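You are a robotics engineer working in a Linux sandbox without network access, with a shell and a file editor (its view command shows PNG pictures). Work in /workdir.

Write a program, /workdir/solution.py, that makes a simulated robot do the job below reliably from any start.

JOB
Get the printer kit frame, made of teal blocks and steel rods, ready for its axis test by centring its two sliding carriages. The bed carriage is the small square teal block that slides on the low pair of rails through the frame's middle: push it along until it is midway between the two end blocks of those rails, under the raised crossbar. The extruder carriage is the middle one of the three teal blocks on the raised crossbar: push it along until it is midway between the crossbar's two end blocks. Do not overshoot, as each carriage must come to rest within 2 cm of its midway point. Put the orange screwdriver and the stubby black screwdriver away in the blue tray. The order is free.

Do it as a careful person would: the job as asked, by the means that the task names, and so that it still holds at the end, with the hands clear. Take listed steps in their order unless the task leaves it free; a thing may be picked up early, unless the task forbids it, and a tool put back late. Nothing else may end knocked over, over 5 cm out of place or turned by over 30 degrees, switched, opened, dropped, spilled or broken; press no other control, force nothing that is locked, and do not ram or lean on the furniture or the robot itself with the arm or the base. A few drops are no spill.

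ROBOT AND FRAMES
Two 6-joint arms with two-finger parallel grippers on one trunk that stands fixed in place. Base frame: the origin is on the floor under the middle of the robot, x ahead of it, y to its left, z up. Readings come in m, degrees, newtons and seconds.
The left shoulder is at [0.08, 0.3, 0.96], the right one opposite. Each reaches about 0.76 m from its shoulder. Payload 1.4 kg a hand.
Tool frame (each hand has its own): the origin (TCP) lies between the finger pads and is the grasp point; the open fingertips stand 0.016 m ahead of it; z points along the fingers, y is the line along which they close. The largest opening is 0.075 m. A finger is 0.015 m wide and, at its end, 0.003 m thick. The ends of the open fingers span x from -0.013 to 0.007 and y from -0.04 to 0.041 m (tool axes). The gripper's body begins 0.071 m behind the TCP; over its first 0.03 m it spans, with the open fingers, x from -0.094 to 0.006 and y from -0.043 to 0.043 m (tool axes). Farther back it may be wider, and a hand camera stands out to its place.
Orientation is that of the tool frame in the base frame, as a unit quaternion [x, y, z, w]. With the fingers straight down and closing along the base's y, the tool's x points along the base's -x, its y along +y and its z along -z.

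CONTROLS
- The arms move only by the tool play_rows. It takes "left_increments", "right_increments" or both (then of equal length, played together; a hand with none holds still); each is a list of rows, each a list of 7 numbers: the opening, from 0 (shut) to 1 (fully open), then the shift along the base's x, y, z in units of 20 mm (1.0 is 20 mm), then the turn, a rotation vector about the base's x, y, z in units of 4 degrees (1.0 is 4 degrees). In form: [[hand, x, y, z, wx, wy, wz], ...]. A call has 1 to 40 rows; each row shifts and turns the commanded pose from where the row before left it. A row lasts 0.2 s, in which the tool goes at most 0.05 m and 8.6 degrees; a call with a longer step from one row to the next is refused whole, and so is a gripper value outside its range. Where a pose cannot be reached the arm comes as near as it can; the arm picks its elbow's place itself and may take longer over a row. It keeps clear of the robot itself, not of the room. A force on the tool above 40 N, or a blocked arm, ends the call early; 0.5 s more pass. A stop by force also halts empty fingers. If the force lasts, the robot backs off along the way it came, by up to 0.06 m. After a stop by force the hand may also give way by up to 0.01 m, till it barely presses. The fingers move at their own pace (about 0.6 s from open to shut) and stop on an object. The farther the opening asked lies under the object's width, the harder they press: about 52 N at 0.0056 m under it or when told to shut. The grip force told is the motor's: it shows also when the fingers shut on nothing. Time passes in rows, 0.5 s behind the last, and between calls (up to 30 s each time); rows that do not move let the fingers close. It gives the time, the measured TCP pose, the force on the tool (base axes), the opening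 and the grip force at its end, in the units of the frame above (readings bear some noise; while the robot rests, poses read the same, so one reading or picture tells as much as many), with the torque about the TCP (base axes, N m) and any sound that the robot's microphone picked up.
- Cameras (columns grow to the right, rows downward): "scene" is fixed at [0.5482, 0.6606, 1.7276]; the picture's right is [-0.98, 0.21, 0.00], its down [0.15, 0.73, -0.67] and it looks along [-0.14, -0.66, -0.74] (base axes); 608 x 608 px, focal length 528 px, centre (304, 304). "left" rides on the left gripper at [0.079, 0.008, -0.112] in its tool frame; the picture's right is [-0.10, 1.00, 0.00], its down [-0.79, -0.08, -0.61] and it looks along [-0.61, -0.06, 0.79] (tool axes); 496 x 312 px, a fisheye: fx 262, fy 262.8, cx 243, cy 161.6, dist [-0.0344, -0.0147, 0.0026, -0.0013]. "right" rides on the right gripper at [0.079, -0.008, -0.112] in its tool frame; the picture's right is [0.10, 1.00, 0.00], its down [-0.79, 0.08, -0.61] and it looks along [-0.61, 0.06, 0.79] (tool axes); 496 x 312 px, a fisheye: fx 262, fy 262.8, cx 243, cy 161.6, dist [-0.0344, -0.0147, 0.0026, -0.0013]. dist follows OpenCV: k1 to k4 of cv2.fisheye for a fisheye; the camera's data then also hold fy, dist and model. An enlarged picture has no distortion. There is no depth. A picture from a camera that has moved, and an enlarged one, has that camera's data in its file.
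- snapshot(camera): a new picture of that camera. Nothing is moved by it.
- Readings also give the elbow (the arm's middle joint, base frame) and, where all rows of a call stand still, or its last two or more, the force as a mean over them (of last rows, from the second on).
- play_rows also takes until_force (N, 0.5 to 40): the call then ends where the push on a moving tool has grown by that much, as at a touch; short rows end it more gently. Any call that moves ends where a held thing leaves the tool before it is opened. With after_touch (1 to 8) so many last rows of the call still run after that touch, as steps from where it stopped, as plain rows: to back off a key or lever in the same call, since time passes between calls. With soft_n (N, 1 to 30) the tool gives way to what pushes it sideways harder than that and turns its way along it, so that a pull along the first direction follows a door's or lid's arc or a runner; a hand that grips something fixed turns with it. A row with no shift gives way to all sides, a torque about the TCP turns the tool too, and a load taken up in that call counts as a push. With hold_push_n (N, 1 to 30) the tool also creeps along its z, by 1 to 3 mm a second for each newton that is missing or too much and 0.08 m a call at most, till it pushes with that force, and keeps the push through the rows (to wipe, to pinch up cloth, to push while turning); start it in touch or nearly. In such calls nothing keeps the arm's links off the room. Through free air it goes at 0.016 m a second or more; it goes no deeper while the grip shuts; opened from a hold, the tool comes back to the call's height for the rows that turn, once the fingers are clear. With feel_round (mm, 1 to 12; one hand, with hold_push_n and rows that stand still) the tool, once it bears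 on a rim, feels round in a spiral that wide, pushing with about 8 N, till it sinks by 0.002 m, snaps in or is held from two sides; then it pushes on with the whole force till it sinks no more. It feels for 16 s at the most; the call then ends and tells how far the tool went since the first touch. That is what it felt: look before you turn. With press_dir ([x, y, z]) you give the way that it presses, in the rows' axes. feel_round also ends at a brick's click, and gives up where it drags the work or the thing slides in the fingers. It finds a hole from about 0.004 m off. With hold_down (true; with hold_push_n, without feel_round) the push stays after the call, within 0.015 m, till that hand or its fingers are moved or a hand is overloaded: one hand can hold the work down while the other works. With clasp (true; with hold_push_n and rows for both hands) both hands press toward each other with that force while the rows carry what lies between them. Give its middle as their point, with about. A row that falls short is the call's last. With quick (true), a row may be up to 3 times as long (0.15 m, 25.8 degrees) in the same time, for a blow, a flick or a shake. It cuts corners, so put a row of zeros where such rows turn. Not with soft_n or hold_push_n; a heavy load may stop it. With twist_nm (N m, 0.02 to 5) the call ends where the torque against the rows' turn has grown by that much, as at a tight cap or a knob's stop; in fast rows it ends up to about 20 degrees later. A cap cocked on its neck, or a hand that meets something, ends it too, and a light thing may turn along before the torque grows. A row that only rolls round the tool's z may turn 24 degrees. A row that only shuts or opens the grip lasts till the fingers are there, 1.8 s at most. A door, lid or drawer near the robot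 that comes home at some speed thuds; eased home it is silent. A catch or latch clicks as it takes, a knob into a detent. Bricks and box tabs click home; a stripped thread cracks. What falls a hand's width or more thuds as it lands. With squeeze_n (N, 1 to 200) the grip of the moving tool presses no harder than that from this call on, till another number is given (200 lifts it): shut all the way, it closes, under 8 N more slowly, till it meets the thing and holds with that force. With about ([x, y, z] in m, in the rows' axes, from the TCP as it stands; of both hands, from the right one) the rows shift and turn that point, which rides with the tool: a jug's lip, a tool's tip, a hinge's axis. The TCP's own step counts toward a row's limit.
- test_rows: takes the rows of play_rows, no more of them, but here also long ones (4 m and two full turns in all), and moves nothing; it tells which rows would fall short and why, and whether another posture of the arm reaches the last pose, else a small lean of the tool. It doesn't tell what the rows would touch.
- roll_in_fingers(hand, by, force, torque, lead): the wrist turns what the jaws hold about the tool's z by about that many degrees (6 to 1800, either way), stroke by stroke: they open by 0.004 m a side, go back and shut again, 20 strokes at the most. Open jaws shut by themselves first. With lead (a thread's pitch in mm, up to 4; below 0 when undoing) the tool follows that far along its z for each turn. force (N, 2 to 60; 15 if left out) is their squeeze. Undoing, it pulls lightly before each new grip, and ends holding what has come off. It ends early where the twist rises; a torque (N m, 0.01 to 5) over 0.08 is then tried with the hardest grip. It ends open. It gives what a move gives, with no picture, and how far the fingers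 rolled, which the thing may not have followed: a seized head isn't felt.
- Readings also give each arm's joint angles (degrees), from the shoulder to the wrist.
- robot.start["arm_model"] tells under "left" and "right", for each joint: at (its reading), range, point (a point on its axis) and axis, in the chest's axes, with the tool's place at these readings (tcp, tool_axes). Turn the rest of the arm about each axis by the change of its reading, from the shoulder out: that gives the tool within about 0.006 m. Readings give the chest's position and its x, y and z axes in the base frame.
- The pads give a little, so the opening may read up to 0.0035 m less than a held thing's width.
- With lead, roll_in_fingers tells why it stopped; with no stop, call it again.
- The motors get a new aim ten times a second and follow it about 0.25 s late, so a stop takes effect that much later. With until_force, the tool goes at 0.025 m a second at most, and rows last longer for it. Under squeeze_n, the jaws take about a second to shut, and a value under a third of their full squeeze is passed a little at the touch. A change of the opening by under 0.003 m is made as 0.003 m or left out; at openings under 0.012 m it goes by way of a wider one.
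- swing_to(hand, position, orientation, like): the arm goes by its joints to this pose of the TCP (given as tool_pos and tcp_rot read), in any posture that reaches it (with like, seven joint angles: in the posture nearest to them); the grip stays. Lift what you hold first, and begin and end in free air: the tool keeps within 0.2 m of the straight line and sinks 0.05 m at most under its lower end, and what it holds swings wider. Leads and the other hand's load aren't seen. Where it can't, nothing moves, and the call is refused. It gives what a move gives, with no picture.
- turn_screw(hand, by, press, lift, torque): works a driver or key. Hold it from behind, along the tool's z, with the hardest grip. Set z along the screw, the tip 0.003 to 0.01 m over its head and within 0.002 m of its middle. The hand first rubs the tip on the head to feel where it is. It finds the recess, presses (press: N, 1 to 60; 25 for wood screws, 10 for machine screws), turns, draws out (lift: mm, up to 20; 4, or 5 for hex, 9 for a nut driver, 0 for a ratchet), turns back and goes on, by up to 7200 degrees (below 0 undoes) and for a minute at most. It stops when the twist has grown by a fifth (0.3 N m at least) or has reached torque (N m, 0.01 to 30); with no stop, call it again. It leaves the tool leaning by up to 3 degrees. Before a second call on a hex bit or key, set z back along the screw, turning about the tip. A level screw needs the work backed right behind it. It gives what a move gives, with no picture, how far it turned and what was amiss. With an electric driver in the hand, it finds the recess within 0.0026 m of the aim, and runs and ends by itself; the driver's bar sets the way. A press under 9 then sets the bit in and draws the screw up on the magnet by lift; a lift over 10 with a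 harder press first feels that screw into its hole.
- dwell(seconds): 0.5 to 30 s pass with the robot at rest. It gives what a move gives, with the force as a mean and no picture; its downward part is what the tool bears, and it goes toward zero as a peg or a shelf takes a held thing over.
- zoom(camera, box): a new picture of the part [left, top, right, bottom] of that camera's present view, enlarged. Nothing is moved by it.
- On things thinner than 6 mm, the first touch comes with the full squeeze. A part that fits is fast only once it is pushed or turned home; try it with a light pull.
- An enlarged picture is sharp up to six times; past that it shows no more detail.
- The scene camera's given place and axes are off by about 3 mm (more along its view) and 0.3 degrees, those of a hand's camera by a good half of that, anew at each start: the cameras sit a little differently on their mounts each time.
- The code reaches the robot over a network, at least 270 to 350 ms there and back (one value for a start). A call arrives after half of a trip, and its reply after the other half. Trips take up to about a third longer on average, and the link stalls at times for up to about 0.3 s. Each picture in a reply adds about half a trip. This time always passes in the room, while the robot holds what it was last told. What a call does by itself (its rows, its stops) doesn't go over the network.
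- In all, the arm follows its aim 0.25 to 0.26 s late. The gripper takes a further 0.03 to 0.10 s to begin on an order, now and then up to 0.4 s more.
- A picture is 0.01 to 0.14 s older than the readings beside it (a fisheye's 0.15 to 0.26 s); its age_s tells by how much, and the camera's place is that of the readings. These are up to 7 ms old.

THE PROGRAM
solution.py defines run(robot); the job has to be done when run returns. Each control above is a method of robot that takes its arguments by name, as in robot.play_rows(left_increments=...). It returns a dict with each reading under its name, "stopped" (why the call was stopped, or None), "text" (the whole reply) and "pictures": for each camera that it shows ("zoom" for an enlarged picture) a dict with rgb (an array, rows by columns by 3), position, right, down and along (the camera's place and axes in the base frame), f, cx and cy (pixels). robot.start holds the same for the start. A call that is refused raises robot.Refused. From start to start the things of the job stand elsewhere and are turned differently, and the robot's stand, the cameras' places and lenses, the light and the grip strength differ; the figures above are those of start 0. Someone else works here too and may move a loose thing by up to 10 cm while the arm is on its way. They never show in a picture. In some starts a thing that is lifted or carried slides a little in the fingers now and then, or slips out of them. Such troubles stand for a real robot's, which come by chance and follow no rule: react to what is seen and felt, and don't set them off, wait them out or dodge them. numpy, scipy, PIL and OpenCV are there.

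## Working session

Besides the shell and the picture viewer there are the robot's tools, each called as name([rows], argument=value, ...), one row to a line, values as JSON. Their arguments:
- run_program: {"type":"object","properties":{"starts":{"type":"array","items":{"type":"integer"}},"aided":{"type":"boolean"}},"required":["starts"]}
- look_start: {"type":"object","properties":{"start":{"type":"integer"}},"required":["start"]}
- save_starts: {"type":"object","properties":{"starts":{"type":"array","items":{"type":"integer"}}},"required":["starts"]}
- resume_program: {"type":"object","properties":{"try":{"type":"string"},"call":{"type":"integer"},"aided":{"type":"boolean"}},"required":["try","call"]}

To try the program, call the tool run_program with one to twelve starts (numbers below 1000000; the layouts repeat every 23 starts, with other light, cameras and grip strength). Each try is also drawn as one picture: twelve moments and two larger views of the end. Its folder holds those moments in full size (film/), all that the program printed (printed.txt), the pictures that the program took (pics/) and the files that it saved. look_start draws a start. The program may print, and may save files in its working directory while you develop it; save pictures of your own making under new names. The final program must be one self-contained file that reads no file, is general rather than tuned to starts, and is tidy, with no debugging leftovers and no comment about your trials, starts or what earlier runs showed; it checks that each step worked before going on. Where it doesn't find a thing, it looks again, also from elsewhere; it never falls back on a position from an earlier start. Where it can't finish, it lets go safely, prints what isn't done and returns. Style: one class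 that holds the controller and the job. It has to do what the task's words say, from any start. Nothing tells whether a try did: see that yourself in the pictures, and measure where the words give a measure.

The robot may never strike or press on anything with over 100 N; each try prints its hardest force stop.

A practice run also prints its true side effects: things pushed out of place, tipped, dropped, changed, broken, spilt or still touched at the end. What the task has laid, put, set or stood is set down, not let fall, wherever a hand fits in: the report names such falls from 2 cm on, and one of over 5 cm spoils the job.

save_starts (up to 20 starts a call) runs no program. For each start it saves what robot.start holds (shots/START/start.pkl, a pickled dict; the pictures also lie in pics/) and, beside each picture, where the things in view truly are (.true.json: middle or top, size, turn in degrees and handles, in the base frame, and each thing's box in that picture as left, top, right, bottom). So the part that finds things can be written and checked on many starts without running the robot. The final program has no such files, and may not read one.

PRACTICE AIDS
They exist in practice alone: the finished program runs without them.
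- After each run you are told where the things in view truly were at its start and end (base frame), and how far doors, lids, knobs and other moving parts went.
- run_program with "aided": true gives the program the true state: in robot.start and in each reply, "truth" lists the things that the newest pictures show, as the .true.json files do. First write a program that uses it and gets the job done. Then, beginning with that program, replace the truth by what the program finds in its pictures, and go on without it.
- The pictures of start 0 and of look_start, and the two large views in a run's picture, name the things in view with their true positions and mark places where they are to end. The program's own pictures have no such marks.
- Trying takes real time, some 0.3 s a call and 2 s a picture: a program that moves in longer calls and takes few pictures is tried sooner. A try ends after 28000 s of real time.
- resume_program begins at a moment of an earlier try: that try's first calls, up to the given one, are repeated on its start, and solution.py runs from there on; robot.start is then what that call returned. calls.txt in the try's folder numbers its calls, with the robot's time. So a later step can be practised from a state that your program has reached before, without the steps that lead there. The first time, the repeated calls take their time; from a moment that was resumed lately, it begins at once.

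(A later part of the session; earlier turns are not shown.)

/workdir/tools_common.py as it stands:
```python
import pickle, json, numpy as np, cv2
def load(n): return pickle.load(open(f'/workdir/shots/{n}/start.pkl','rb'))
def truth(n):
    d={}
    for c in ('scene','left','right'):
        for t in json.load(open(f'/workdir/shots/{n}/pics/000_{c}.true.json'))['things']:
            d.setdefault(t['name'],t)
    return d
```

View /tmp/a.png

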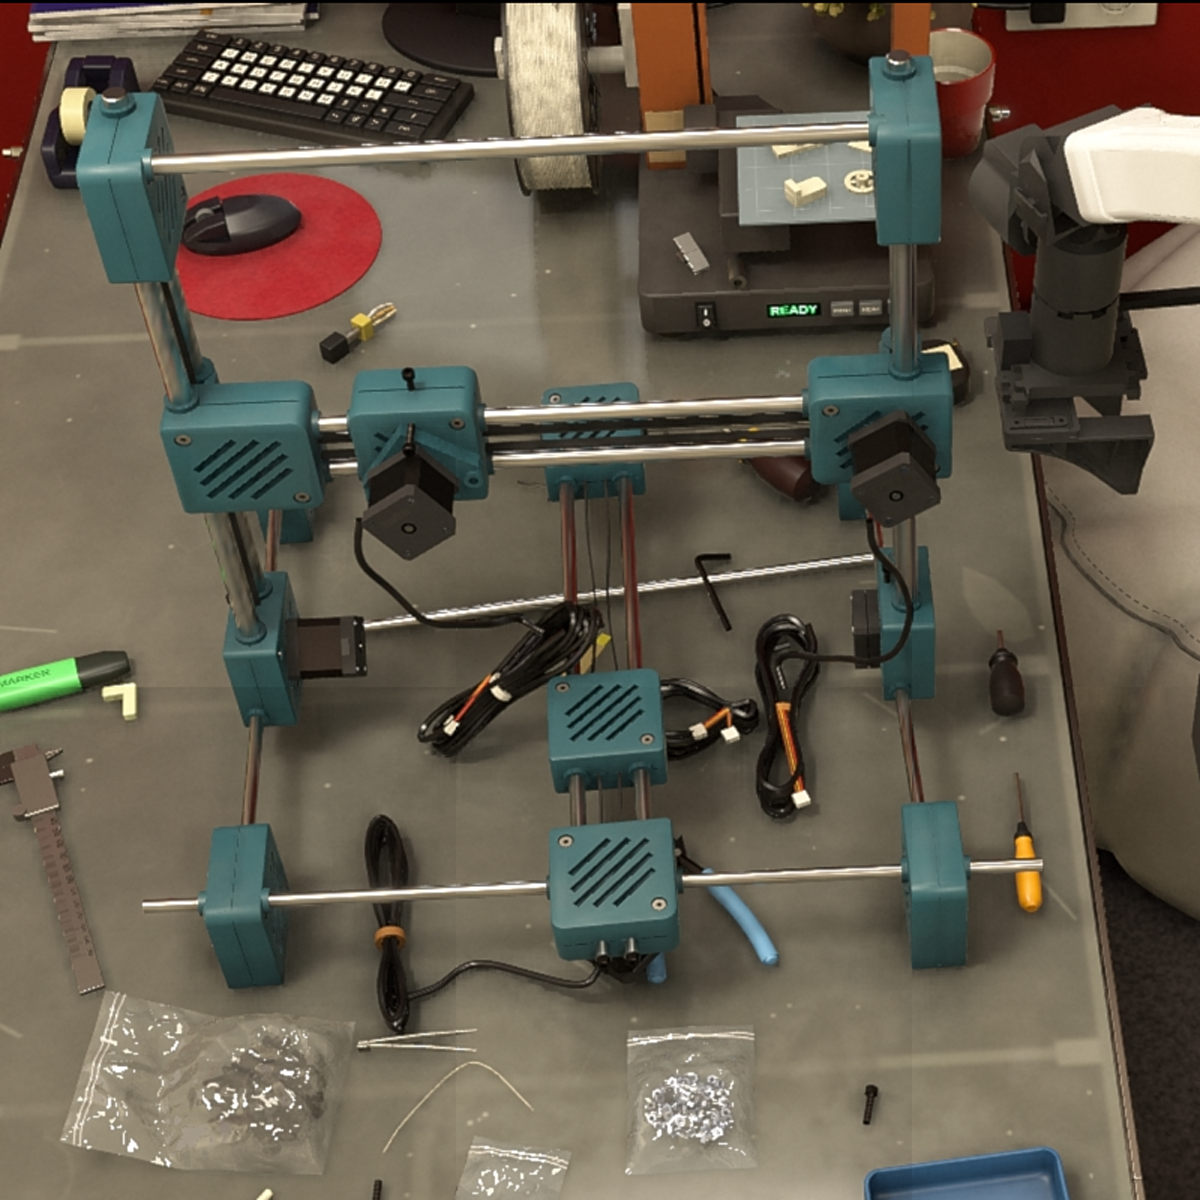

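View /tmp/big22.png

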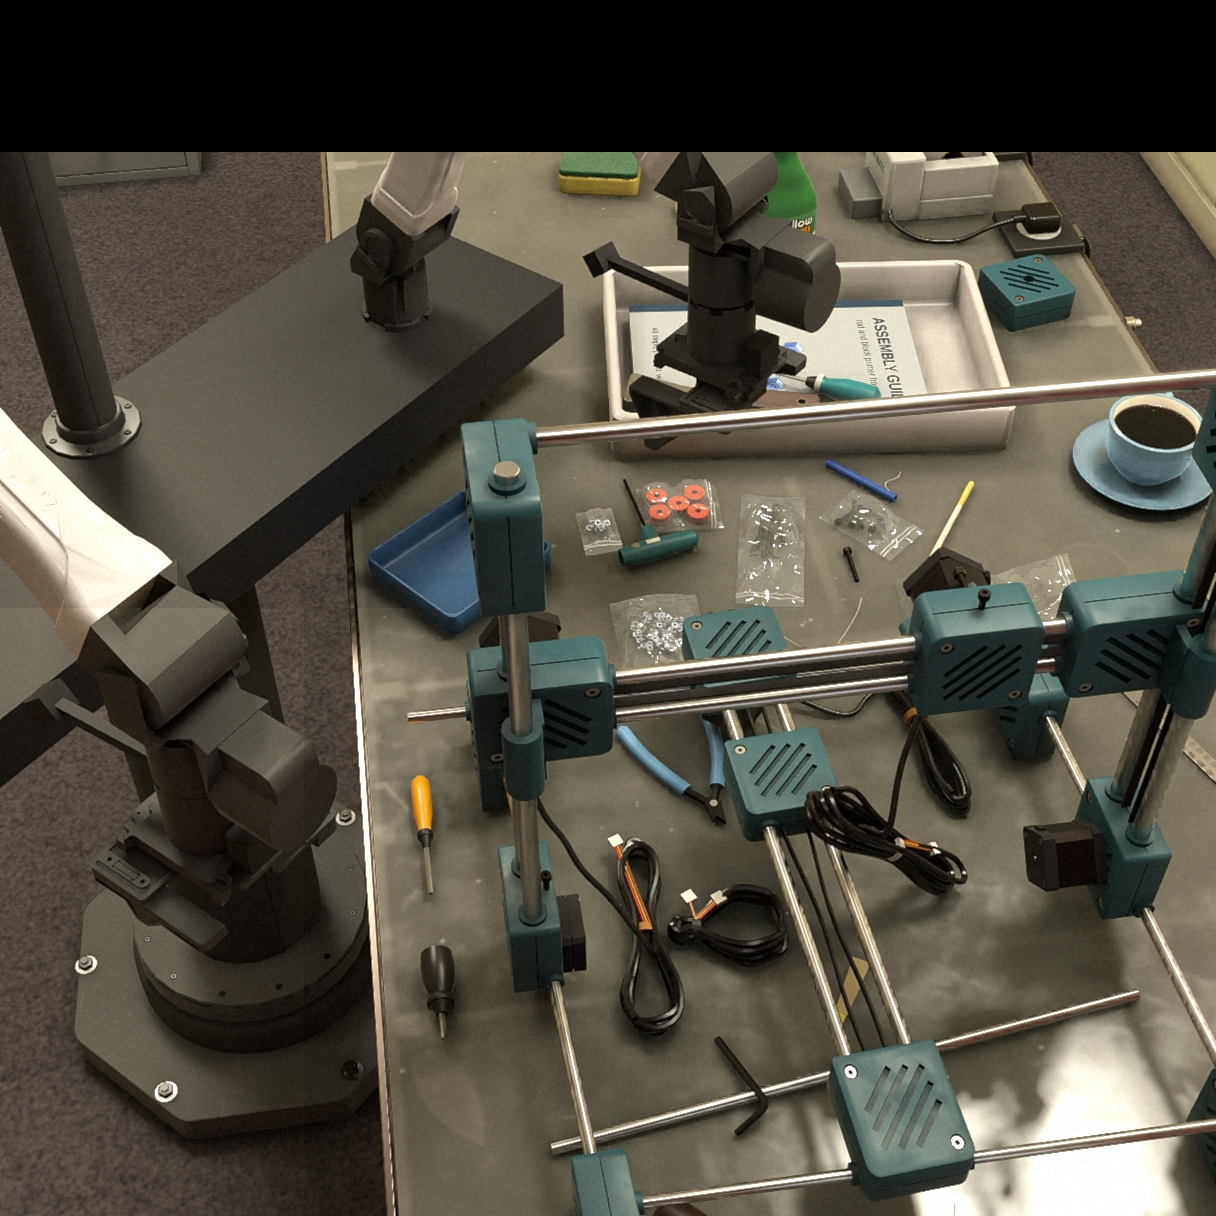

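View /tmp/big16.png

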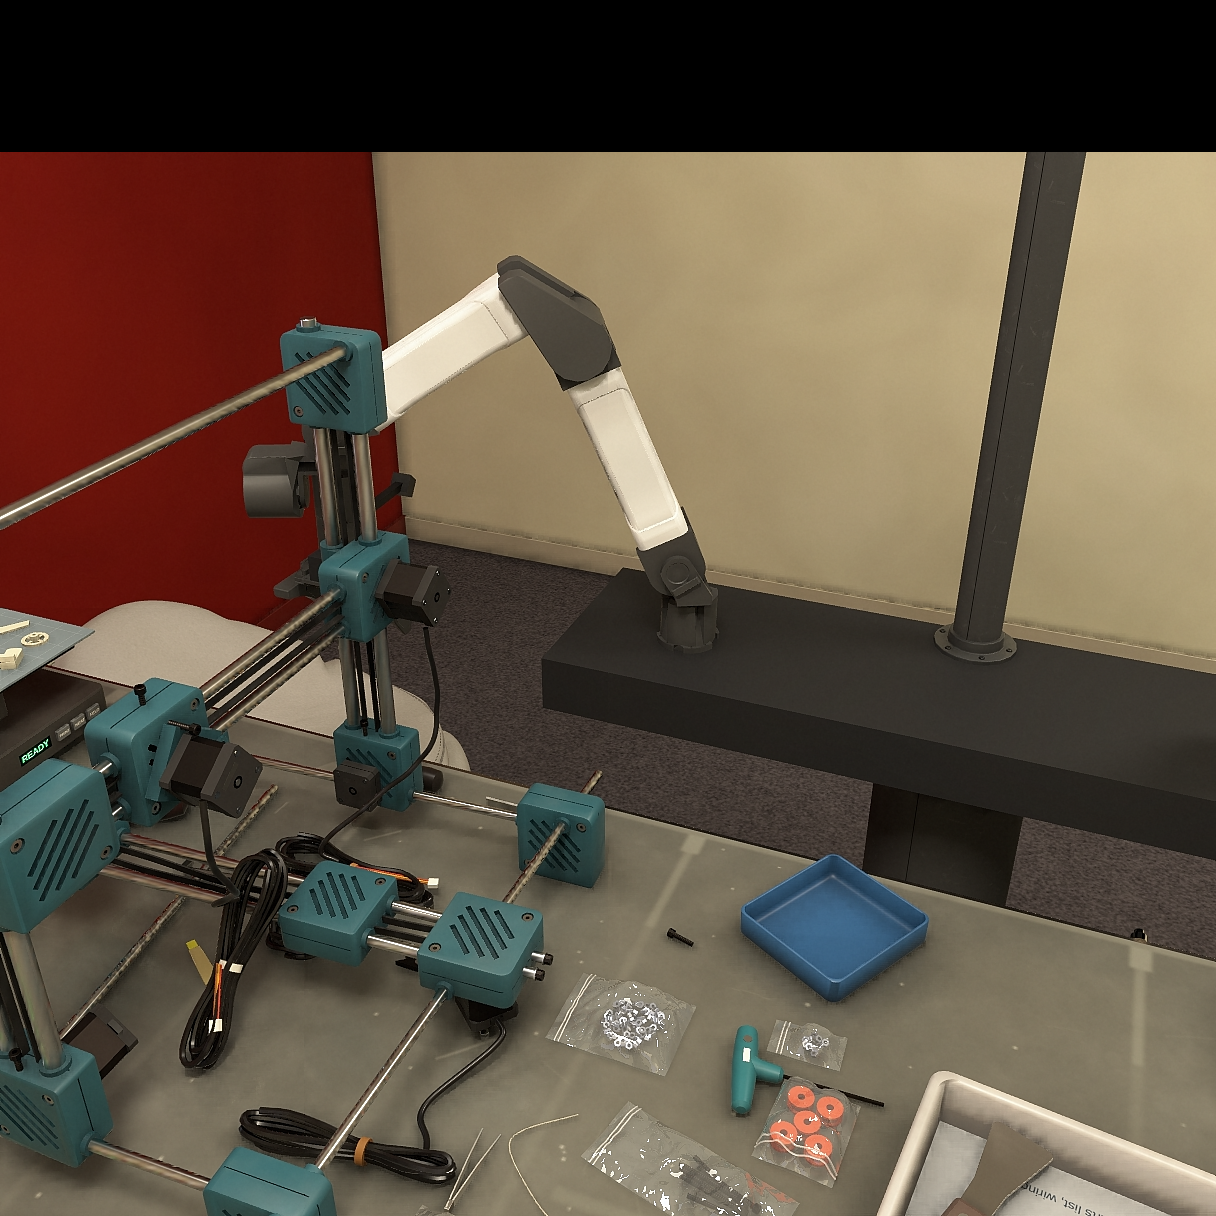

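```bash
cd /workdir; cat >> tools_common.py <<'E'
def frame_pose(n):
    t=truth(n); e=t['extruder carriage']
    a=np.array(e['axis'][:2]); a/=np.linalg.norm(a)
    o=np.array(e['centre'][:2])-a*e['now']
    return o, np.arctan2(a[1],a[0])
def toB(P,pose):
    o,y=pose; c,s=np.cos(y),np.sin(y); P=np.asarray(P,float)
    return np.stack([o[0]+c*P[...,0]-s*P[...,1],o[1]+s*P[...,0]+c*P[...,1],P[...,2]],-1)
def toF(P,pose):
    o,y=pose; c,s=np.cos(y),np.sin(y); P=np.asarray(P,float); dx=P[...,0]-o[0]; dy=P[...,1]-o[1]
    return np.stack([c*dx+s*dy,-s*dx+c*dy,P[...,2]],-1)
def proj(p,P):
    d=np.asarray(P)-p['position']; z=d@p['along']
    return np.stack([p['cx']+p['f']*(d@p['right'])/z,p['cy']+p['f']*(d@p['down'])/z],-1)
def ray(p,uv):
    d=p['along']+p['right']*(uv[0]-p['cx'])/p['f']+p['down']*(uv[1]-p['cy'])/p['f']
    return d/np.linalg.norm(d)
E
cat > /tmp/vox.py <<'E'
import sys; sys.path.insert(0,'/workdir')
from tools_common import *
def teal(rgb):
    h=cv2.cvtColor(rgb,cv2.COLOR_RGB2HSV)
    return ((h[...,0]>78)&(h[...,0]<101)&(h[...,1]>70)&(h[...,2]>25))
u=np.arange(-.28,.28,.003); v=np.arange(-.3,.3,.003); z=np.arange(.74,1.3,.003)
acc=np.zeros((len(u),len(v),len(z)),np.float32); cnt=np.zeros_like(acc)
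for n in range(40):
    p=load(n)['pictures']['scene']; m=cv2.morphologyEx(teal(p['rgb']).astype(np.uint8),cv2.MORPH_CLOSE,np.ones((3,3)))
    pose=frame_pose(n)
    for k,zz in enumerate(z):
        P=np.stack(np.meshgrid(u,v,[zz],indexing='ij'),-1)[:,:,0]
        q=np.floor(proj(p,toB(P,pose))).astype(int)
        ok=(q>=0).all(-1)&(q<608).all(-1); q=np.clip(q,0,607)
        acc[:,:,k]+=ok*m[q[...,1],q[...,0]]; cnt[:,:,k]+=ok
f=acc/np.maximum(cnt,8)
np.save('/tmp/vox.npy',f)
a=f.max(2).T[::-1]; b=f.max(1).T[::-1]; c=f.max(0).T[::-1]
def im(x): return cv2.resize((np.clip((x-.3)/.7,0,1)*255).astype(np.uint8),None,fx=2.5,fy=2.5,interpolation=cv2.INTER_NEAREST)
H=500
cv2.imwrite('/tmp/a.png',np.hstack([np.pad(im(x),((0,H-im(x).shape[0]),(0,5))) for x in (a,b,c)]))
from scipy import ndimage as ni
l,k=ni.label(f>.7)
for i,s in enumerate(ni.find_objects(l)):
    if (l[s]==i+1).sum()>100: print([ (round(g[x.start],3),round(g[x.stop-1],3)) for g,x in zip((u,v,z),s)])
E
python3 /tmp/vox.py | sed 's/np.float64//g'
```

```text
[((-0.253), (-0.13)), ((-0.099), (0.057)), ((0.965), (1.127))]
[((-0.247), (-0.172)), ((-0.09), (0.027)), ((1.142), (1.259))]
[((-0.229), (-0.178)), ((-0.096), (-0.018)), ((1.217), (1.265))]
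[((-0.226), (-0.175)), ((-0.066), (0.03)), ((0.764), (0.887))]
[((-0.223), (-0.193)), ((0.12), (0.147)), ((0.782), (0.827))]
[((-0.046), (0.038)), ((-0.033), (0.129)), ((0.74), (0.917))]
[((0.059), (0.137)), ((-0.147), (0.066)), ((0.935), (1.121))]
[((0.164), (0.248)), ((-0.201), (0.108)), ((0.866), (1.151))]
[((0.212), (0.23)), ((-0.222), (-0.165)), ((0.854), (0.917))]
[((0.221), (0.254)), ((-0.123), (0.036)), ((1.139), (1.289))]
[((0.221), (0.251)), ((0.147), (0.21)), ((0.74), (0.836))]
[((0.224), (0.251)), ((-0.057), (0.036)), ((0.743), (0.881))]
[((0.224), (0.254)), ((0.093), (0.174)), ((0.749), (0.848))]
[((0.233), (0.275)), ((-0.3), (-0.111)), ((0.74), (0.941))]
```

View /tmp/a.png

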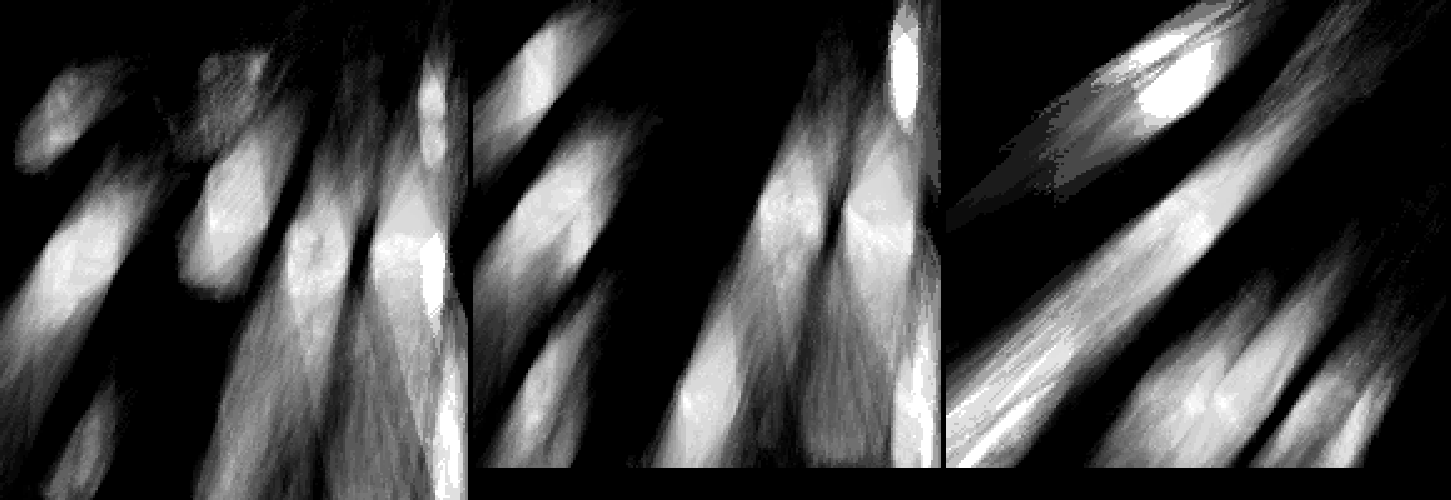

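```bash
cd /workdir; cat > /tmp/tri.py <<'E'
import sys; sys.path.insert(0,'/workdir')
from tools_common import *
V={n:pickle.load(open(f'/workdir/big{n}.pkl','rb')) for n in (17,22,16)}
def tri(obs):
    A=np.zeros((3,3)); b=np.zeros(3); L=[]
    for n,uv in obs.items():
        if n==17: uv=(uv[0]/1.5,uv[1]/1.5+150)
        p=V[n]; pose=frame_pose(n)
        o=toF(p['position'],pose); d=toF(p['position']+ray(p,uv),pose)-o
        M=np.eye(3)-np.outer(d,d); A+=M; b+=M@o; L.append((M,o))
    x=np.linalg.solve(A,b)
    return x.round(4),[round(float(np.linalg.norm(M@(x-o))),4) for M,o in L]
for k,o in {
'bed s1':{17:(562,688),16:(293,909)},'bed s2':{17:(647,739),16:(381,882),22:(740,750)},
'end s1':{17:(565,842),16:(434,947)},'end s2':{17:(659,904),16:(526,916),22:(696,625)},
'far s':{17:(555,400),22:(957,1142)},
'ex front':{17:(457,424),16:(191,703)},
'ex topscrew':{17:(408,372),16:(140,687),22:(985,592)},
'ex motor':{17:(408,528),16:(238,781)},
'gantry motor':{17:(896,495),16:(437,594)},
'near end s':{17:(830,410),16:(365,577)},
'far end s1':{17:(183,440),16:(17,845)},'far end s2':{17:(302,497),16:(113,855)},
'top bolt':{17:(898,55),16:(308,321),22:(507,470)},
'rod tip':{17:(1043,864),16:(599,773),22:(408,717)},
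'top rod in':{17:(872,131),16:(345,352),22:(537,436)},
'orange tip':{17:(1017,772),22:(431,893),16:(486,798)},
'orange end':{17:(1031,910),22:(420,777)},
'black tip':{17:(1000,630),22:(443,1038)},
'bundle end':{17:(425,745),22:(958,885),16:(190,1065)},
'bundle top':{17:(590,608),22:(812,795),16:(275,855)},
'bundle tie':{17:(500,692),22:(897,844),16:(228,967)},
'loose rod':{17:(880,557),22:(553,1149),16:(275,789)},
}.items(): print(k,*tri(o))
for n in (17,22): 
    t=truth(n)
    for k in ('black stubby screwdriver','orange screwdriver','bed carriage','extruder carriage'):
        print(k,toF(t[k]['centre'],frame_pose(n)).round(4), toF(t[k].get('handles',[[0,0,0]])[0],frame_pose(n)).round(4))
E
python3 /tmp/tri.py
```

```text
bed s1 [0.0327 0.0354 0.8487] [0.0068, 0.0068]
bed s2 [-0.0249  0.0824  0.8465] [0.0076, 0.0074, 0.0015]
end s1 [0.0272 0.1632 0.8476] [0.0059, 0.0059]
end s2 [-0.0329  0.2155  0.8476] [0.006, 0.006, 0.0022]
far s [ 0.0438 -0.2549  0.8525] [0.0028, 0.0028]
ex front [0.0734 0.0098 1.0644] [0.0056, 0.0056]
ex topscrew [ 0.0992 -0.0088  1.0892] [0.007, 0.0067, 0.0008]
ex motor [0.1036 0.0668 1.0333] [0.0064, 0.0064]
gantry motor [-0.1887  0.0594  1.0356] [0.0071, 0.0071]
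near end s [-0.1517  0.0108  1.0613] [0.0079, 0.0079]
far end s1 [0.2373 0.0121 1.0619] [0.006, 0.006]
far end s2 [0.1756 0.0152 1.0102] [0.0086, 0.0086]
top bolt [-0.2005 -0.0526  1.2673] [0.0099, 0.0095, 0.0021]
rod tip [-0.2746  0.1782  0.8179] [0.0078, 0.0079, 0.0016]
top rod in [-0.1815 -0.0066  1.2503] [0.009, 0.009, 0.0002]
orange tip [-0.2711  0.0507  0.7547] [0.009, 0.0017, 0.009]
orange end [-0.2714  0.1626  0.7612] [0.0008, 0.0008]
black tip [-0.2721 -0.0833  0.7682] [0.0016, 0.0016]
bundle end [ 0.1356 -0.0031  0.7563] [0.0052, 0.0021, 0.0046]
bundle top [0.0101 0.0038 0.883 ] [0.0123, 0.0023, 0.0119]
bundle tie [0.0792 0.0016 0.8129] [0.0048, 0.0002, 0.0048]
loose rod [-0.1986 -0.1677  0.7509] [0.0133, 0.0079, 0.0096]
black stubby screwdriver [-0.272 -0.045  0.753] [-0.552  0.494  0.   ]
orange screwdriver [-0.272  0.105  0.748] [-0.552  0.494  0.   ]
bed carriage [0.003 0.055 0.824] [0.003 0.055 0.836]
extruder carriage [0.1   0.    1.031] [ 0.099 -0.013  1.052]
black stubby screwdriver [-0.2712 -0.0445  0.753 ] [-0.5017  0.4943  0.    ]
orange screwdriver [-0.2719  0.1047  0.748 ] [-0.5017  0.4943  0.    ]
bed carriage [0.0031 0.0559 0.824 ] [0.0031 0.0559 0.836 ]
extruder carriage [0.1   0.    1.031] [ 0.0986 -0.0127  1.052 ]
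```

```bash
cd /workdir; cat > fitmodel.py <<'E'
from tools_common import *
from scipy.optimize import least_squares
from scipy.spatial.transform import Rotation as Rot
from scipy import ndimage as ni
A,T=.037,.017
B={ # centre, half, yaw
'bed':[.003,.0555,.824,.035,.035,.014,3],
'bedF':[-.003,.186,.824,.039,.037,T,3],
'bedB':[.017,-.227,.824,.039,.037,T,3],
'ex':[.1,-.013,1.031,A,T,A,0],
'xN':[-.182,-.013,1.031,A,T,A,0],
'xF':[.207,-.013,1.031,A,T,A,0],
'topN':[-.2,-.033,1.215,T,A,A,0],
'topF':[.235,-.033,1.215,T,A,A,0],
'lowN':[-.2,-.033,.795,T,A,A,0],
'lowF':[.235,-.033,.795,T,A,A,0],
'footNF':[-.205,.16,.785,T,A,A,0],
'footFF':[.235,.18,.785,T,A,A,0],
'footNB':[-.19,-.25,.785,T,A,A,0],
'footFB':[.25,-.23,.785,T,A,A,0]}
names=list(B); X=np.array([B[k] for k in names],float); X[:,6]=np.radians(X[:,6])
RR=.004
def tealness(rgb):
    f=rgb.astype(np.float32); r,g,b=f[...,0],f[...,1],f[...,2]
    return np.clip((g-r-1.0*np.maximum(0,np.abs(b-g)-.5*(g-r)))/(g+r+20)/.25,0,1)
views=[]
for n in range(40): views.append((load(n)['pictures']['scene'],frame_pose(n),1.))
for n in (17,22,16): views.append((pickle.load(open(f'big{n}.pkl','rb')),frame_pose(n),2.))
cams=[]
for p,pose,w in views:
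    o=toF(p['position'],pose); R=np.array([toF(p['position']+p[k],pose)-o for k in ('right','down','along')])
    cams.append(dict(o=o,R=R,f=p['f'],c=np.array([p['cx'],p['cy']]),t=tealness(p['rgb']),rgb=p['rgb'],w=w))
def edges(X,o):
    out=[]
    for i,x in enumerate(X):
        c,s=np.cos(x[6]),np.sin(x[6]); R=np.array([[c,-s,0],[s,c,0],[0,0,1]]); e=R.T@(o-x[:3]); h=x[3:6]
        for a in range(3):
            j,k=(a+1)%3,(a+2)%3
            for s1 in (-1,1):
                for s2 in (-1,1):
                    d=np.array([e[j]-s1*(h[j]-RR),e[k]-s2*(h[k]-RR)]); n=np.array([-d[1],d[0]])/np.linalg.norm(d)
                    if n[0]*s1<0: n=-n
                    if n[1]*s2<0: continue
                    for t in np.linspace(-1,1,6 if h[a]>.025 else 3):
                        sg=np.zeros(3); sg[[a,j,k]]=t*(1-.005/h[a]),s1,s2; nn=np.zeros(3); nn[[j,k]]=n
                        out.append((i,*sg,*nn))
    return np.array(out)
def pts(X,E,off=0):
    x=X[E[:,0].astype(int)]; l=E[:,1:4]*(x[:,3:6]-RR)+E[:,4:7]*(RR+off); c,s=np.cos(x[:,6]),np.sin(x[:,6])
    return x[:,:3]+np.stack([c*l[:,0]-s*l[:,1],s*l[:,0]+c*l[:,1],l[:,2]],1)
def pr(cam,d,P):
    q=(P-cam['o']-d[3:])@Rot.from_rotvec(d[:3]).as_matrix()@cam['R'].T
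    return cam['c']+cam['f']*q[:,:2]/q[:,2:]
D=np.zeros((len(cams),6)); X0=X.copy()
for it,rng in enumerate([.02,.02,.014,.01,.007,.005,.004,.004]):
    obs=[]
    for cam,d in zip(cams,D):
        E=edges(X,cam['o']); q=pr(cam,d,pts(X,E)); n=(pr(cam,d,pts(X,E,.001))-q)*1000; sc=np.linalg.norm(n,axis=1)
        s=np.linspace(-rng-.003,rng+.003,int((rng+.003)*4000)+1); Q=q[:,None]+n[:,None]*s[None,:,None]
        prof=ni.map_coordinates(cam['t'],[Q[...,1]-.5,Q[...,0]-.5],order=1,cval=np.nan)
        k=np.r_[np.ones(6),0,-np.ones(6)]/6; g=np.array([np.correlate(p,k,'valid') for p in prof]); ok=np.isfinite(g).all(1); g=np.nan_to_num(g)
        j=(g-.15*(s[6:-6]/rng)**2).argmax(1); ok&=(g[np.arange(len(j)),j]>.55)&(j>0)&(j<g.shape[1]-1)
        obs.append((E[ok],(q+n*s[6:-6][j][:,None])[ok],(n/sc[:,None]**2)[ok]))
    def unpack(z): return z[:X.size].reshape(X.shape),z[X.size:].reshape(-1,6)
    def res(z):
        x,dd=unpack(z); r=[((pr(c,d,pts(x,E))-q)*n).sum(1)/.001*c['w'] for c,d,(E,q,n) in zip(cams,dd,obs)]
        r=np.concatenate(r); r=np.sign(r)*np.sqrt(2*np.log1p(r*r/(2*(rng*250)**2)))*rng*250*1.41
        pri=(x-X0)/np.r_[[.03]*3,[.0005 if it<2 else .002]*3,.02]
        anchor=[(x[0,:3]-X0[0,:3])/.0002,(x[3,[0,2]]-X0[3,[0,2]])/.0003,(x[[0,1,2,3,4,5],6]-X0[[0,1,2,3,4,5],6])/.001]
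        return np.concatenate([r,pri.ravel(),(dd/np.r_[[.004]*3,[.004]*3]).ravel()*2]+anchor)
    z=least_squares(res,np.r_[X.ravel(),D.ravel()],x_scale=.001,max_nfev=6).x; X,D=unpack(z)
np.set_printoptions(suppress=True,precision=4,linewidth=150)
for i,k in enumerate(names): print(k,X[i,:6],round(np.degrees(X[i,6]),1),sum((o[0][:,0]==i).sum() for o in obs))
print(np.degrees(D[:,:3].std(0)),D[:,3:].std(0),D.mean(0))
pickle.dump((names,X,D),open('fit.pkl','wb'))
ims=[]
for cam,d in list(zip(cams,D))[-3:]:
    im=cam['rgb'][...,::-1].copy()
    for q in pr(cam,d,pts(X,edges(X,cam['o']))): cv2.circle(im,(int(q[0]),int(q[1])),2,(0,0,255),-1)
    ims.append(im)
cv2.imwrite('/tmp/a.png',np.hstack([ims[0][150:900,0:750],ims[1][400:1216,400:1216][66:]]))
E
time python3 fitmodel.py
```

```text
bed [0.0031 0.0553 0.8242 0.0366 0.0366 0.0131] 2.9 228
bedF [-0.0037  0.186   0.8166  0.0383  0.0391  0.0196] 3.0 71
bedB [ 0.0175 -0.2265  0.8176  0.0344  0.0428  0.0176] 3.0 62
ex [ 0.0995 -0.0136  1.0314  0.0363  0.0232  0.0314] -0.0 281
xN [-0.185  -0.0135  1.0235  0.0425  0.021   0.0351] 0.0 229
xF [ 0.2068 -0.0133  1.0236  0.0426  0.0215  0.0352] -0.0 275
topN [-0.2026 -0.0375  1.208   0.0178  0.0377  0.0389] 0.1 359
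topF [ 0.2361 -0.0265  1.2091  0.0167  0.0302  0.0406] -1.2 111
lowN [-0.2009 -0.033   0.813   0.0171  0.0393  0.0377] 0.4 113
lowF [ 0.2389 -0.0199  0.8162  0.0166  0.0232  0.0379] 1.3 199
footNF [-0.2067  0.1649  0.7747  0.0185  0.0379  0.0418] 0.4 160
footFF [0.2375 0.1526 0.7753 0.0175 0.0374 0.0393] 2.4 267
footNB [-0.183  -0.2611  0.7761  0.0188  0.0403  0.0489] -2.4 22
footFB [ 0.259  -0.2553  0.7824  0.0187  0.0432  0.0447] 1.4 16
[0.1348 0.1391 0.1171] [0.0018 0.002  0.0026] [ 0.0009 -0.0004  0.0001  0.0003  0.0004 -0.0009]
real	0m38.880s
user	0m49.437s
sys	0m0.480s
```

View /tmp/a.png

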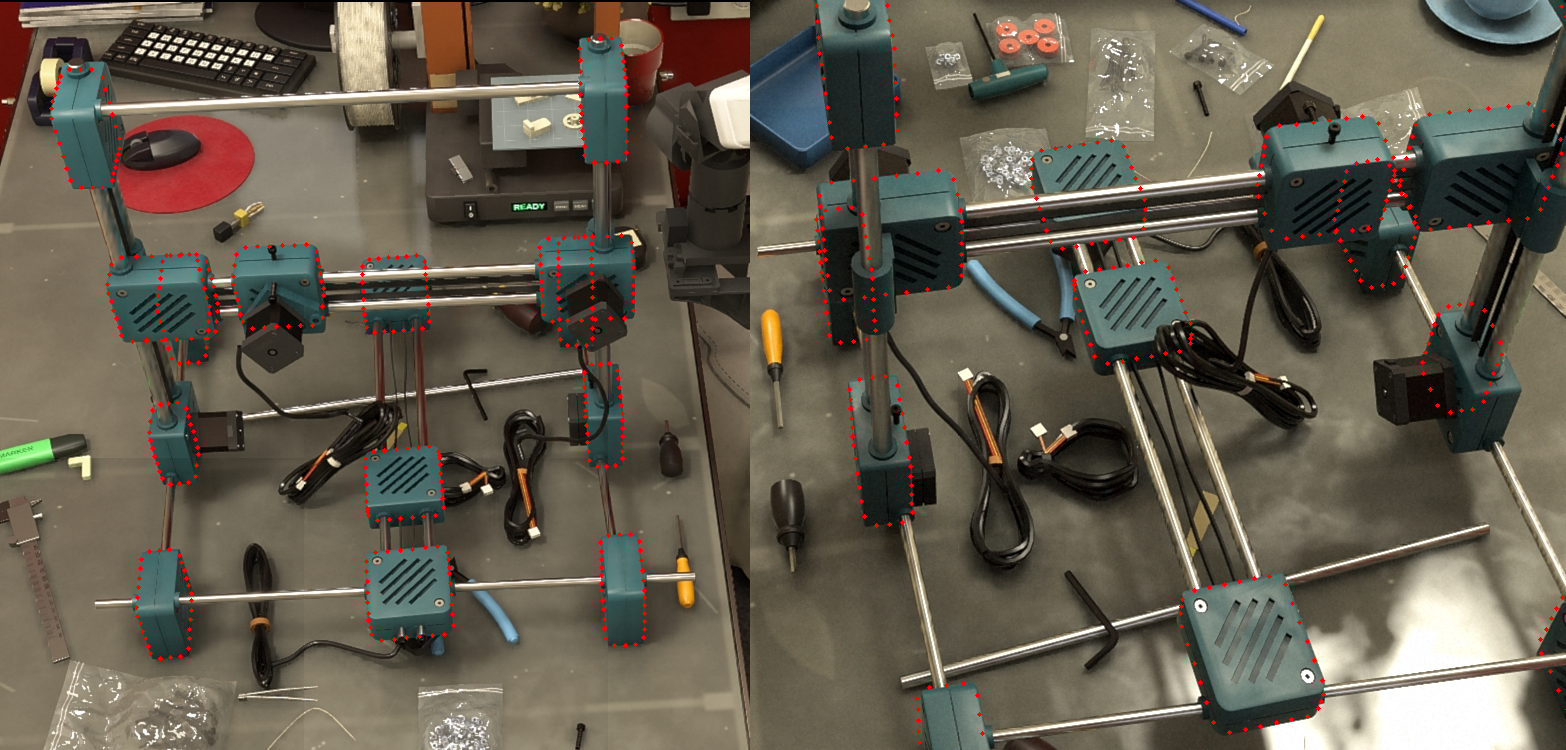

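```bash
cd /workdir; cat > solution.py <<'E'
import pickle, time, numpy as np
def run(robot):
    out=[]
    def go(rows,**k):
        t0=time.time()
        r=robot.play_rows(right_increments=rows,**k)
        print(np.array(rows).sum(0)[1:].round(2).tolist(),r['clock'],r['right_tool_pos'],r['right_tcp_rot'],r['right_ft_force'],r['right_opening'],r['stopped'],list(r.get('pictures',{})),round(time.time()-t0,1))
        out.append(r)
        return r
    Z=[1,0,0,0,0,0,0]
    r=go([Z]*2); print(r['text'])
    go([[1,0,0,1,0,0,0]]*5)
    go([Z]*2); go([Z]*2)
    go([[1,0,0,.1,0,0,0]]); go([[1,0,0,.1,0,0,0]]); go([[1,0,0,.1,0,0,0]])
    go([[1,0,0,-.1,0,0,0]]); go([[1,0,0,-.1,0,0,0]]); go([[1,0,0,-.1,0,0,0]]); go([[1,0,0,-.1,0,0,0]]); go([[1,0,0,-.1,0,0,0]])
    def shot():
        p=robot.start['pictures']['scene']; d=np.array(out[-1]['right_tool_pos'])+[0.03,0,.12]-p['position']; z=d@p['along']
        x,y=304+p['f']*d@p['right']/z,304+p['f']*d@p['down']/z
        l,t=int(np.clip(x-101,0,405)),int(np.clip(y-101,0,405))
        q=robot.zoom(camera='scene',box=[l,t,l+202,t+202]); out[-1]['zoom']=q['pictures']['zoom']; print(list(q))
    shot()
    go([[1,0,0,0,0,0,1.5]]*10); shot()
    go([[0,0,0,0,0,0,-1.5]]*25); shot()
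    go([[0,0,0,0,0,0,1.5]]*15); go([[1,0,0,0,0,-1.5,0]]*10); shot()
    print(robot.test_rows(right_increments=[[1,10,0,0,0,0,0],[1,20,0,0,0,0,0]]))
    pickle.dump(out,open("out.pkl","wb"))
E
```

```text
(no output)
```

run_program(starts=[12])

```text
start 12: the program ran to its end; ended at 33 s after 21 calls; force stops 0; side effects: none; picture: runs/004_start12/film.png
truly, at the start (base frame, m): black stubby screwdriver middle [0.544, -0.218, 0.753], turned -45.0 degrees; finished parts tray middle [0.303, 0.054, 0.754], turned 142.0 degrees; orange screwdriver middle [0.438, -0.113, 0.748], turned -45.0 degrees; bed carriage middle [0.667, 0.047, 0.824], slid to -0.075 (shut -0.125, open 0.12); extruder carriage middle [0.775, 0.076, 1.031], slid to 0.1 (shut -0.085, open 0.115); teal hex driver middle [0.356, 0.295, 0.747], turned -122.0 degrees; orange pulley bag middle [0.377, 0.333, 0.751], turned -44.0 degrees; spare nut bag middle [0.335, 0.261, 0.749], turned -45.0 degrees; long screw bag middle [0.48, 0.337, 0.75], turned -45.0 degrees; steel nut bag middle [0.466, 0.18, 0.752], turned -45.0 degrees; inner tension screw middle [0.527, 0.161, 0.821], turned to 0.0 degrees (shut 0.0, open 1080.0); inner tension plunger middle [0.532, 0.156, 0.821], slid to 0.0 (shut 0.0, open 0.002); print spatula middle [0.34, 0.463, 0.776], turned -155.0 degrees; long black screw middle [0.553, 0.363, 0.743], turned -46.0 degrees; filament offcut middle [0.569, 0.279, 0.741], turned -45.0 degrees; motor screw bag middle [0.54, 0.423, 0.75], turned -45.0 degrees
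truly, at the end (base frame, m): black stubby screwdriver middle [0.544, -0.218, 0.753], turned -45.0 degrees; finished parts tray middle [0.303, 0.054, 0.754], turned 142.0 degrees; orange screwdriver middle [0.438, -0.113, 0.748], turned -45.0 degrees; bed carriage middle [0.667, 0.047, 0.824], slid to -0.075 (shut -0.125, open 0.12); extruder carriage middle [0.775, 0.076, 1.031], slid to 0.1 (shut -0.085, open 0.115); teal hex driver middle [0.356, 0.295, 0.747], turned -122.0 degrees; orange pulley bag middle [0.377, 0.333, 0.751], turned -44.0 degrees; spare nut bag middle [0.335, 0.261, 0.749], turned -45.0 degrees; long screw bag middle [0.48, 0.337, 0.75], turned -45.0 degrees; steel nut bag middle [0.466, 0.18, 0.752], turned -45.0 degrees; inner tension screw middle [0.527, 0.161, 0.821], turned to 0.0 degrees (shut 0.0, open 1080.0); inner tension plunger middle [0.532, 0.156, 0.821], slid to 0.0 (shut 0.0, open 0.002); print spatula middle [0.34, 0.463, 0.776], turned -155.0 degrees; long black screw middle [0.553, 0.363, 0.743], turned -46.0 degrees; filament offcut middle [0.569, 0.279, 0.741], turned -45.0 degrees; motor screw bag middle [0.54, 0.423, 0.75], turned -45.0 degrees
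truly, parts that move: bed carriage slides from -125 (shut) to 120 (open) mm: -75 at the start, -75 to -75 on the way, -75 at the end; extruder carriage slides from -85 (shut) to 115 (open) mm: 100 at the start, 100 to 100 on the way, 100 at the end; inner tension screw turns from 0 (shut) to 1080 (open) degrees: 0 at the start, 0 to 0 on the way, 0 at the end; inner tension plunger slides from 0 (shut) to 2 (open) mm: 0 at the start, 0 to 0 on the way, 0 at the end
] 3.1 [0.393, -0.3023, 0.9787] [0.002, 1.0, 0.004, -0.015] [-2.3, -0.1, -2.9] 0.075 None [] 1.8
[0, 0, 0, 0, 0, 0] 4.4 [0.3932, -0.302, 0.9788] [0.002, 1.0, 0.004, -0.014] [-0.2, 0.2, -1.3] 0.075 None [] 1.1
[0, 0, 0, 0, 0, 0] 5.7 [0.3932, -0.302, 0.9789] [0.002, 1.0, 0.004, -0.014] [-0.4, 1.1, -2.3] 0.075 None [] 1.2
[0.0, 0.0, 0.1, 0.0, 0.0, 0.0] 6.9 [0.3935, -0.3017, 0.9811] [0.002, 1.0, 0.004, -0.013] [-0.1, -0.2, -1.8] 0.075 None [] 2.0
[0.0, 0.0, 0.1, 0.0, 0.0, 0.0] 7.9 [0.3925, -0.3016, 0.9826] [0.002, 1.0, 0.004, -0.015] [-0.3, 0.7, -2.8] 0.075 None [] 1.1
[0.0, 0.0, 0.1, 0.0, 0.0, 0.0] 9.0 [0.393, -0.302, 0.9854] [0.002, 1.0, 0.004, -0.013] [-1.7, 0.5, -2.9] 0.075 None [] 1.1
[0.0, 0.0, -0.1, 0.0, 0.0, 0.0] 10.1 [0.3932, -0.3018, 0.9854] [0.002, 1.0, 0.004, -0.013] [0.5, 0.2, -0.1] 0.075 None [] 1.2
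[0.0, 0.0, -0.1, 0.0, 0.0, 0.0] 11.3 [0.394, -0.3018, 0.9845] [0.002, 1.0, 0.004, -0.011] [2.1, -0.2, 0.2] 0.075 None [] 1.5
[0.0, 0.0, -0.1, 0.0, 0.0, 0.0] 12.5 [0.3943, -0.3016, 0.9833] [0.001, 1.0, 0.004, -0.011] [2.7, -0.7, 1.8] 0.075 None [] 1.8
[0.0, 0.0, -0.1, 0.0, 0.0, 0.0] 13.6 [0.3939, -0.3016, 0.9808] [0.001, 1.0, 0.004, -0.011] [7.0, -0.1, 4.0] 0.075 None [] 1.1
[0.0, 0.0, -0.1, 0.0, 0.0, 0.0] 14.7 [0.3945, -0.3013, 0.9788] [0.001, 1.0, 0.004, -0.011] [4.1, 0.0, 2.1] 0.075 None [] 1.0
['stopped', 'text', '3.01 times; it has an f, cx and cy of its own', 'pictures']
[0.0, 0.0, 0.0, 0.0, 0.0, 15.0] 18.1 [0.3945, -0.3018, 0.9787] [-0.495, 0.869, 0.005, -0.013] [5.0, -1.3, 2.0] 0.075 None [] 3.2
['stopped', 'text', '3.01 times; it has an f, cx and cy of its own', 'pictures']
[0.0, 0.0, 0.0, 0.0, 0.0, -37.5] 24.6 [0.3944, -0.3009, 0.9787] [0.704, 0.71, 0.005, -0.005] [5.8, -0.2, 1.5] 0.0 None [] 6.1
['stopped', 'text', '3.01 times; it has an f, cx and cy of its own', 'pictures']
[0.0, 0.0, 0.0, 0.0, 0.0, 22.5] 29.1 [0.3922, -0.3023, 0.9812] [0.006, 1.0, 0.005, -0.006] [-8.3, -0.6, -3.4] 0.0 None [] 4.4
[0.0, 0.0, 0.0, 0.0, -15.0, 0.0] 31.9 [0.3948, -0.3019, 0.9818] [-0.002, 0.87, 0.0, 0.492] [4.2, 2.4, 2.3] 0.075 None [] 3.1
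['stopped', 'text', '3.01 times; it has an f, cx and cy of its own', 'pictures']
{'stopped': None, 'text': 'right hand would fall short: row 2 (row 2: the arm is stretched; short by 0.246 m and 0.0 degrees; no clear posture reaches the last pose from here)', 'right hand would fall short': 'row 2 (row 2: the arm is stretched; short by 0.246 m and 0.0 degrees; no clear posture reaches the last pose from here)', 'pictures': {}}
```

```bash
cd /workdir; head -22 runs/004_start12/printed.txt | cut -c1-200
cat > kin.py <<'E'
import numpy as np
from scipy.spatial.transform import Rotation
JOINTS=[0,1,3,4,5,6]
def rot(axis,a):
    return Rotation.from_rotvec(np.multiply.outer(a,axis)).as_matrix()
def links(m,chest,q):
    q=np.atleast_2d(q); R=np.tile(np.eye(3),(len(q),1,1)); t=np.tile(np.array(chest,float),(len(q),1)); out=[]
    for i,j in enumerate(JOINTS):
        a=np.array(m['axis'][j]); a/=np.linalg.norm(a); p=np.array(m['point'][j])
        S=rot(a,np.radians(q[:,i]-m['at'][j])); t=t+np.einsum('nij,nj->ni',R,p-S@p); R=R@S; out.append((R,t))
    return out
E
python3 -c "
from tools_common import *
from kin import *
np.set_printoptions(suppress=True,precision=4,linewidth=150)
o=pickle.load(open('runs/004_start12/out.pkl','rb')); s=load(12); m=s['arm_model']['right']
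print(m)
ims=[]
for r in o:
    if 'zoom' not in r: continue
    q=np.array(r['right_joint angles'])[JOINTS]; R,t=links(m,s['chest position'],q)[-1]
    print(q,R[0]@m['tcp']+t[0]-r['right_tool_pos'],np.degrees(Rotation.from_matrix(R[0]@np.array(m['tool_axes']).T@Rotation.from_quat(r['right_tcp_rot']).as_matrix().T).as_rotvec()))
    im=(255*(r['zoom']['rgb'][...,::-1]/255)**.6).astype(np.uint8).copy()
    T=Rotation.from_quat(r['right_tcp_rot']).as_matrix()
    for P in ([0,0,0],[-.044,0,-.1665],[.079,-.008,-.112],[-.094,.043,-.071],[-.094,-.043,-.071],[.006,.043,-.071],[.006,-.043,-.071],[-.003,.04*r['right_opening']/.075,.016],[-.003,-.04*r['right_opening']/.075,.016]):
        u=proj(r['zoom'],r['right_tool_pos']+T@P); cv2.circle(im,(int(u[0]),int(u[1])),3,(0,0,255),-1)
    ims.append(im)
cv2.imwrite('/tmp/a.png',np.vstack([np.hstack(ims[:2]),np.hstack(ims[2:])]))
"
```

```text
[0, 0, 0, 0, 0, 0] 1.2 [0.394, -0.3015, 0.8841] [0.001, 1.0, 0.004, -0.007] [0.8, -0.4, 0.1] 0.075 None [] 1.5
clock: 1.2
left_tool_pos: [0.3978, 0.2971, 0.8847]
left_tcp_rot: [0.005, 1.0, -0.003, 0.002]
left_ft_force: [1.3, -0.4, 0.0]
left_mean force: [0.04, -0.33, -0.24]
left_torque: [0.01, 0.01, -0.01]
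left_opening: 0.075
left_grip_force: 0.0
left_joint angles: [0.4, 26.7, 0.0, 93.3, 59.8, 89.7, -0.3]
left_elbow: [0.1991, 0.299, 1.1959]
right_tool_pos: [0.394, -0.3015, 0.8841]
right_tcp_rot: [0.001, 1.0, 0.004, -0.007]
right_ft_force: [0.8, -0.4, 0.1]
right_mean force: [-0.08, 0.2, 0.08]
right_torque: [-0.02, 0.03, 0.01]
right_opening: 0.075
right_grip_force: 0.0
right_joint angles: [-0.5, 26.9, 0.0, 93.4, 60.5, 89.5, -0.3]
right_elbow: [0.1991, -0.301, 1.1958]
right joints allow a turn about the tool's z of: [120.0, -120.0]
chest position: [0.0001, 0.0001, 0.96]
{'at': [-0.42, 26.87, 0.0, 93.38, 60.54, 89.55, -0.33], 'range': [[-148.0, 173.0], [-88.0, 118.0], [0.0, 0.0], [2.0, 175.0], [-88.0, 88.0], [2.0, 178.0], [-118.0, 118.0]], 'point': [[0.06, -0.3, -0.0409], [0.08, -0.3001, 0.0], [0.08, -0.3001, 0.0], [0.1993, -0.301, 0.2355], [0.4412, -0.3028, 0.1639], [0.4796, -0.3031, 0.0894], [0.4397, -0.3025, 0.0546]], 'axis': [[0.0, 0.0, 1.0], [0.0074, 1.0, 0.0], [0.0, 0.0, 0.0], [0.0074, 1.0, 0.0], [0.0074, 1.0, 0.0], [-0.9999, 0.0074, 0.0137], [-0.0136, 0.0079, -0.9999]], 'slides': [False, False, False, False, False, False, False], 'tcp': [0.3939, -0.3014, -0.0757], 'tool_axes': [[-0.9999, 0.0016, 0.0136], [0.0017, 1.0, 0.0079], [-0.0136, 0.0079, -0.9999]]}
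[-0.4 25.1 74.3 81.8 89.5 -0.3] [0.0001 0.0003 0.0002] [ 0.0465 -0.0714  0.0071]
[  5.8  20.6  80.7  80.2  90.1 -53.6] [ 0.     -0.     -0.0001] [-0.0115 -0.1026  0.0668]
[-8.  14.5 88.6 77.  89.2 81.5] [0.0003 0.0003 0.0002] [-0.0088 -0.0235  0.0115]
[ -0.6 -25.8 142.1   4.6  89.3  -0.5] [ 0.0002  0.0001 -0.    ] [ 0.0403 -0.1325  0.0532]
```

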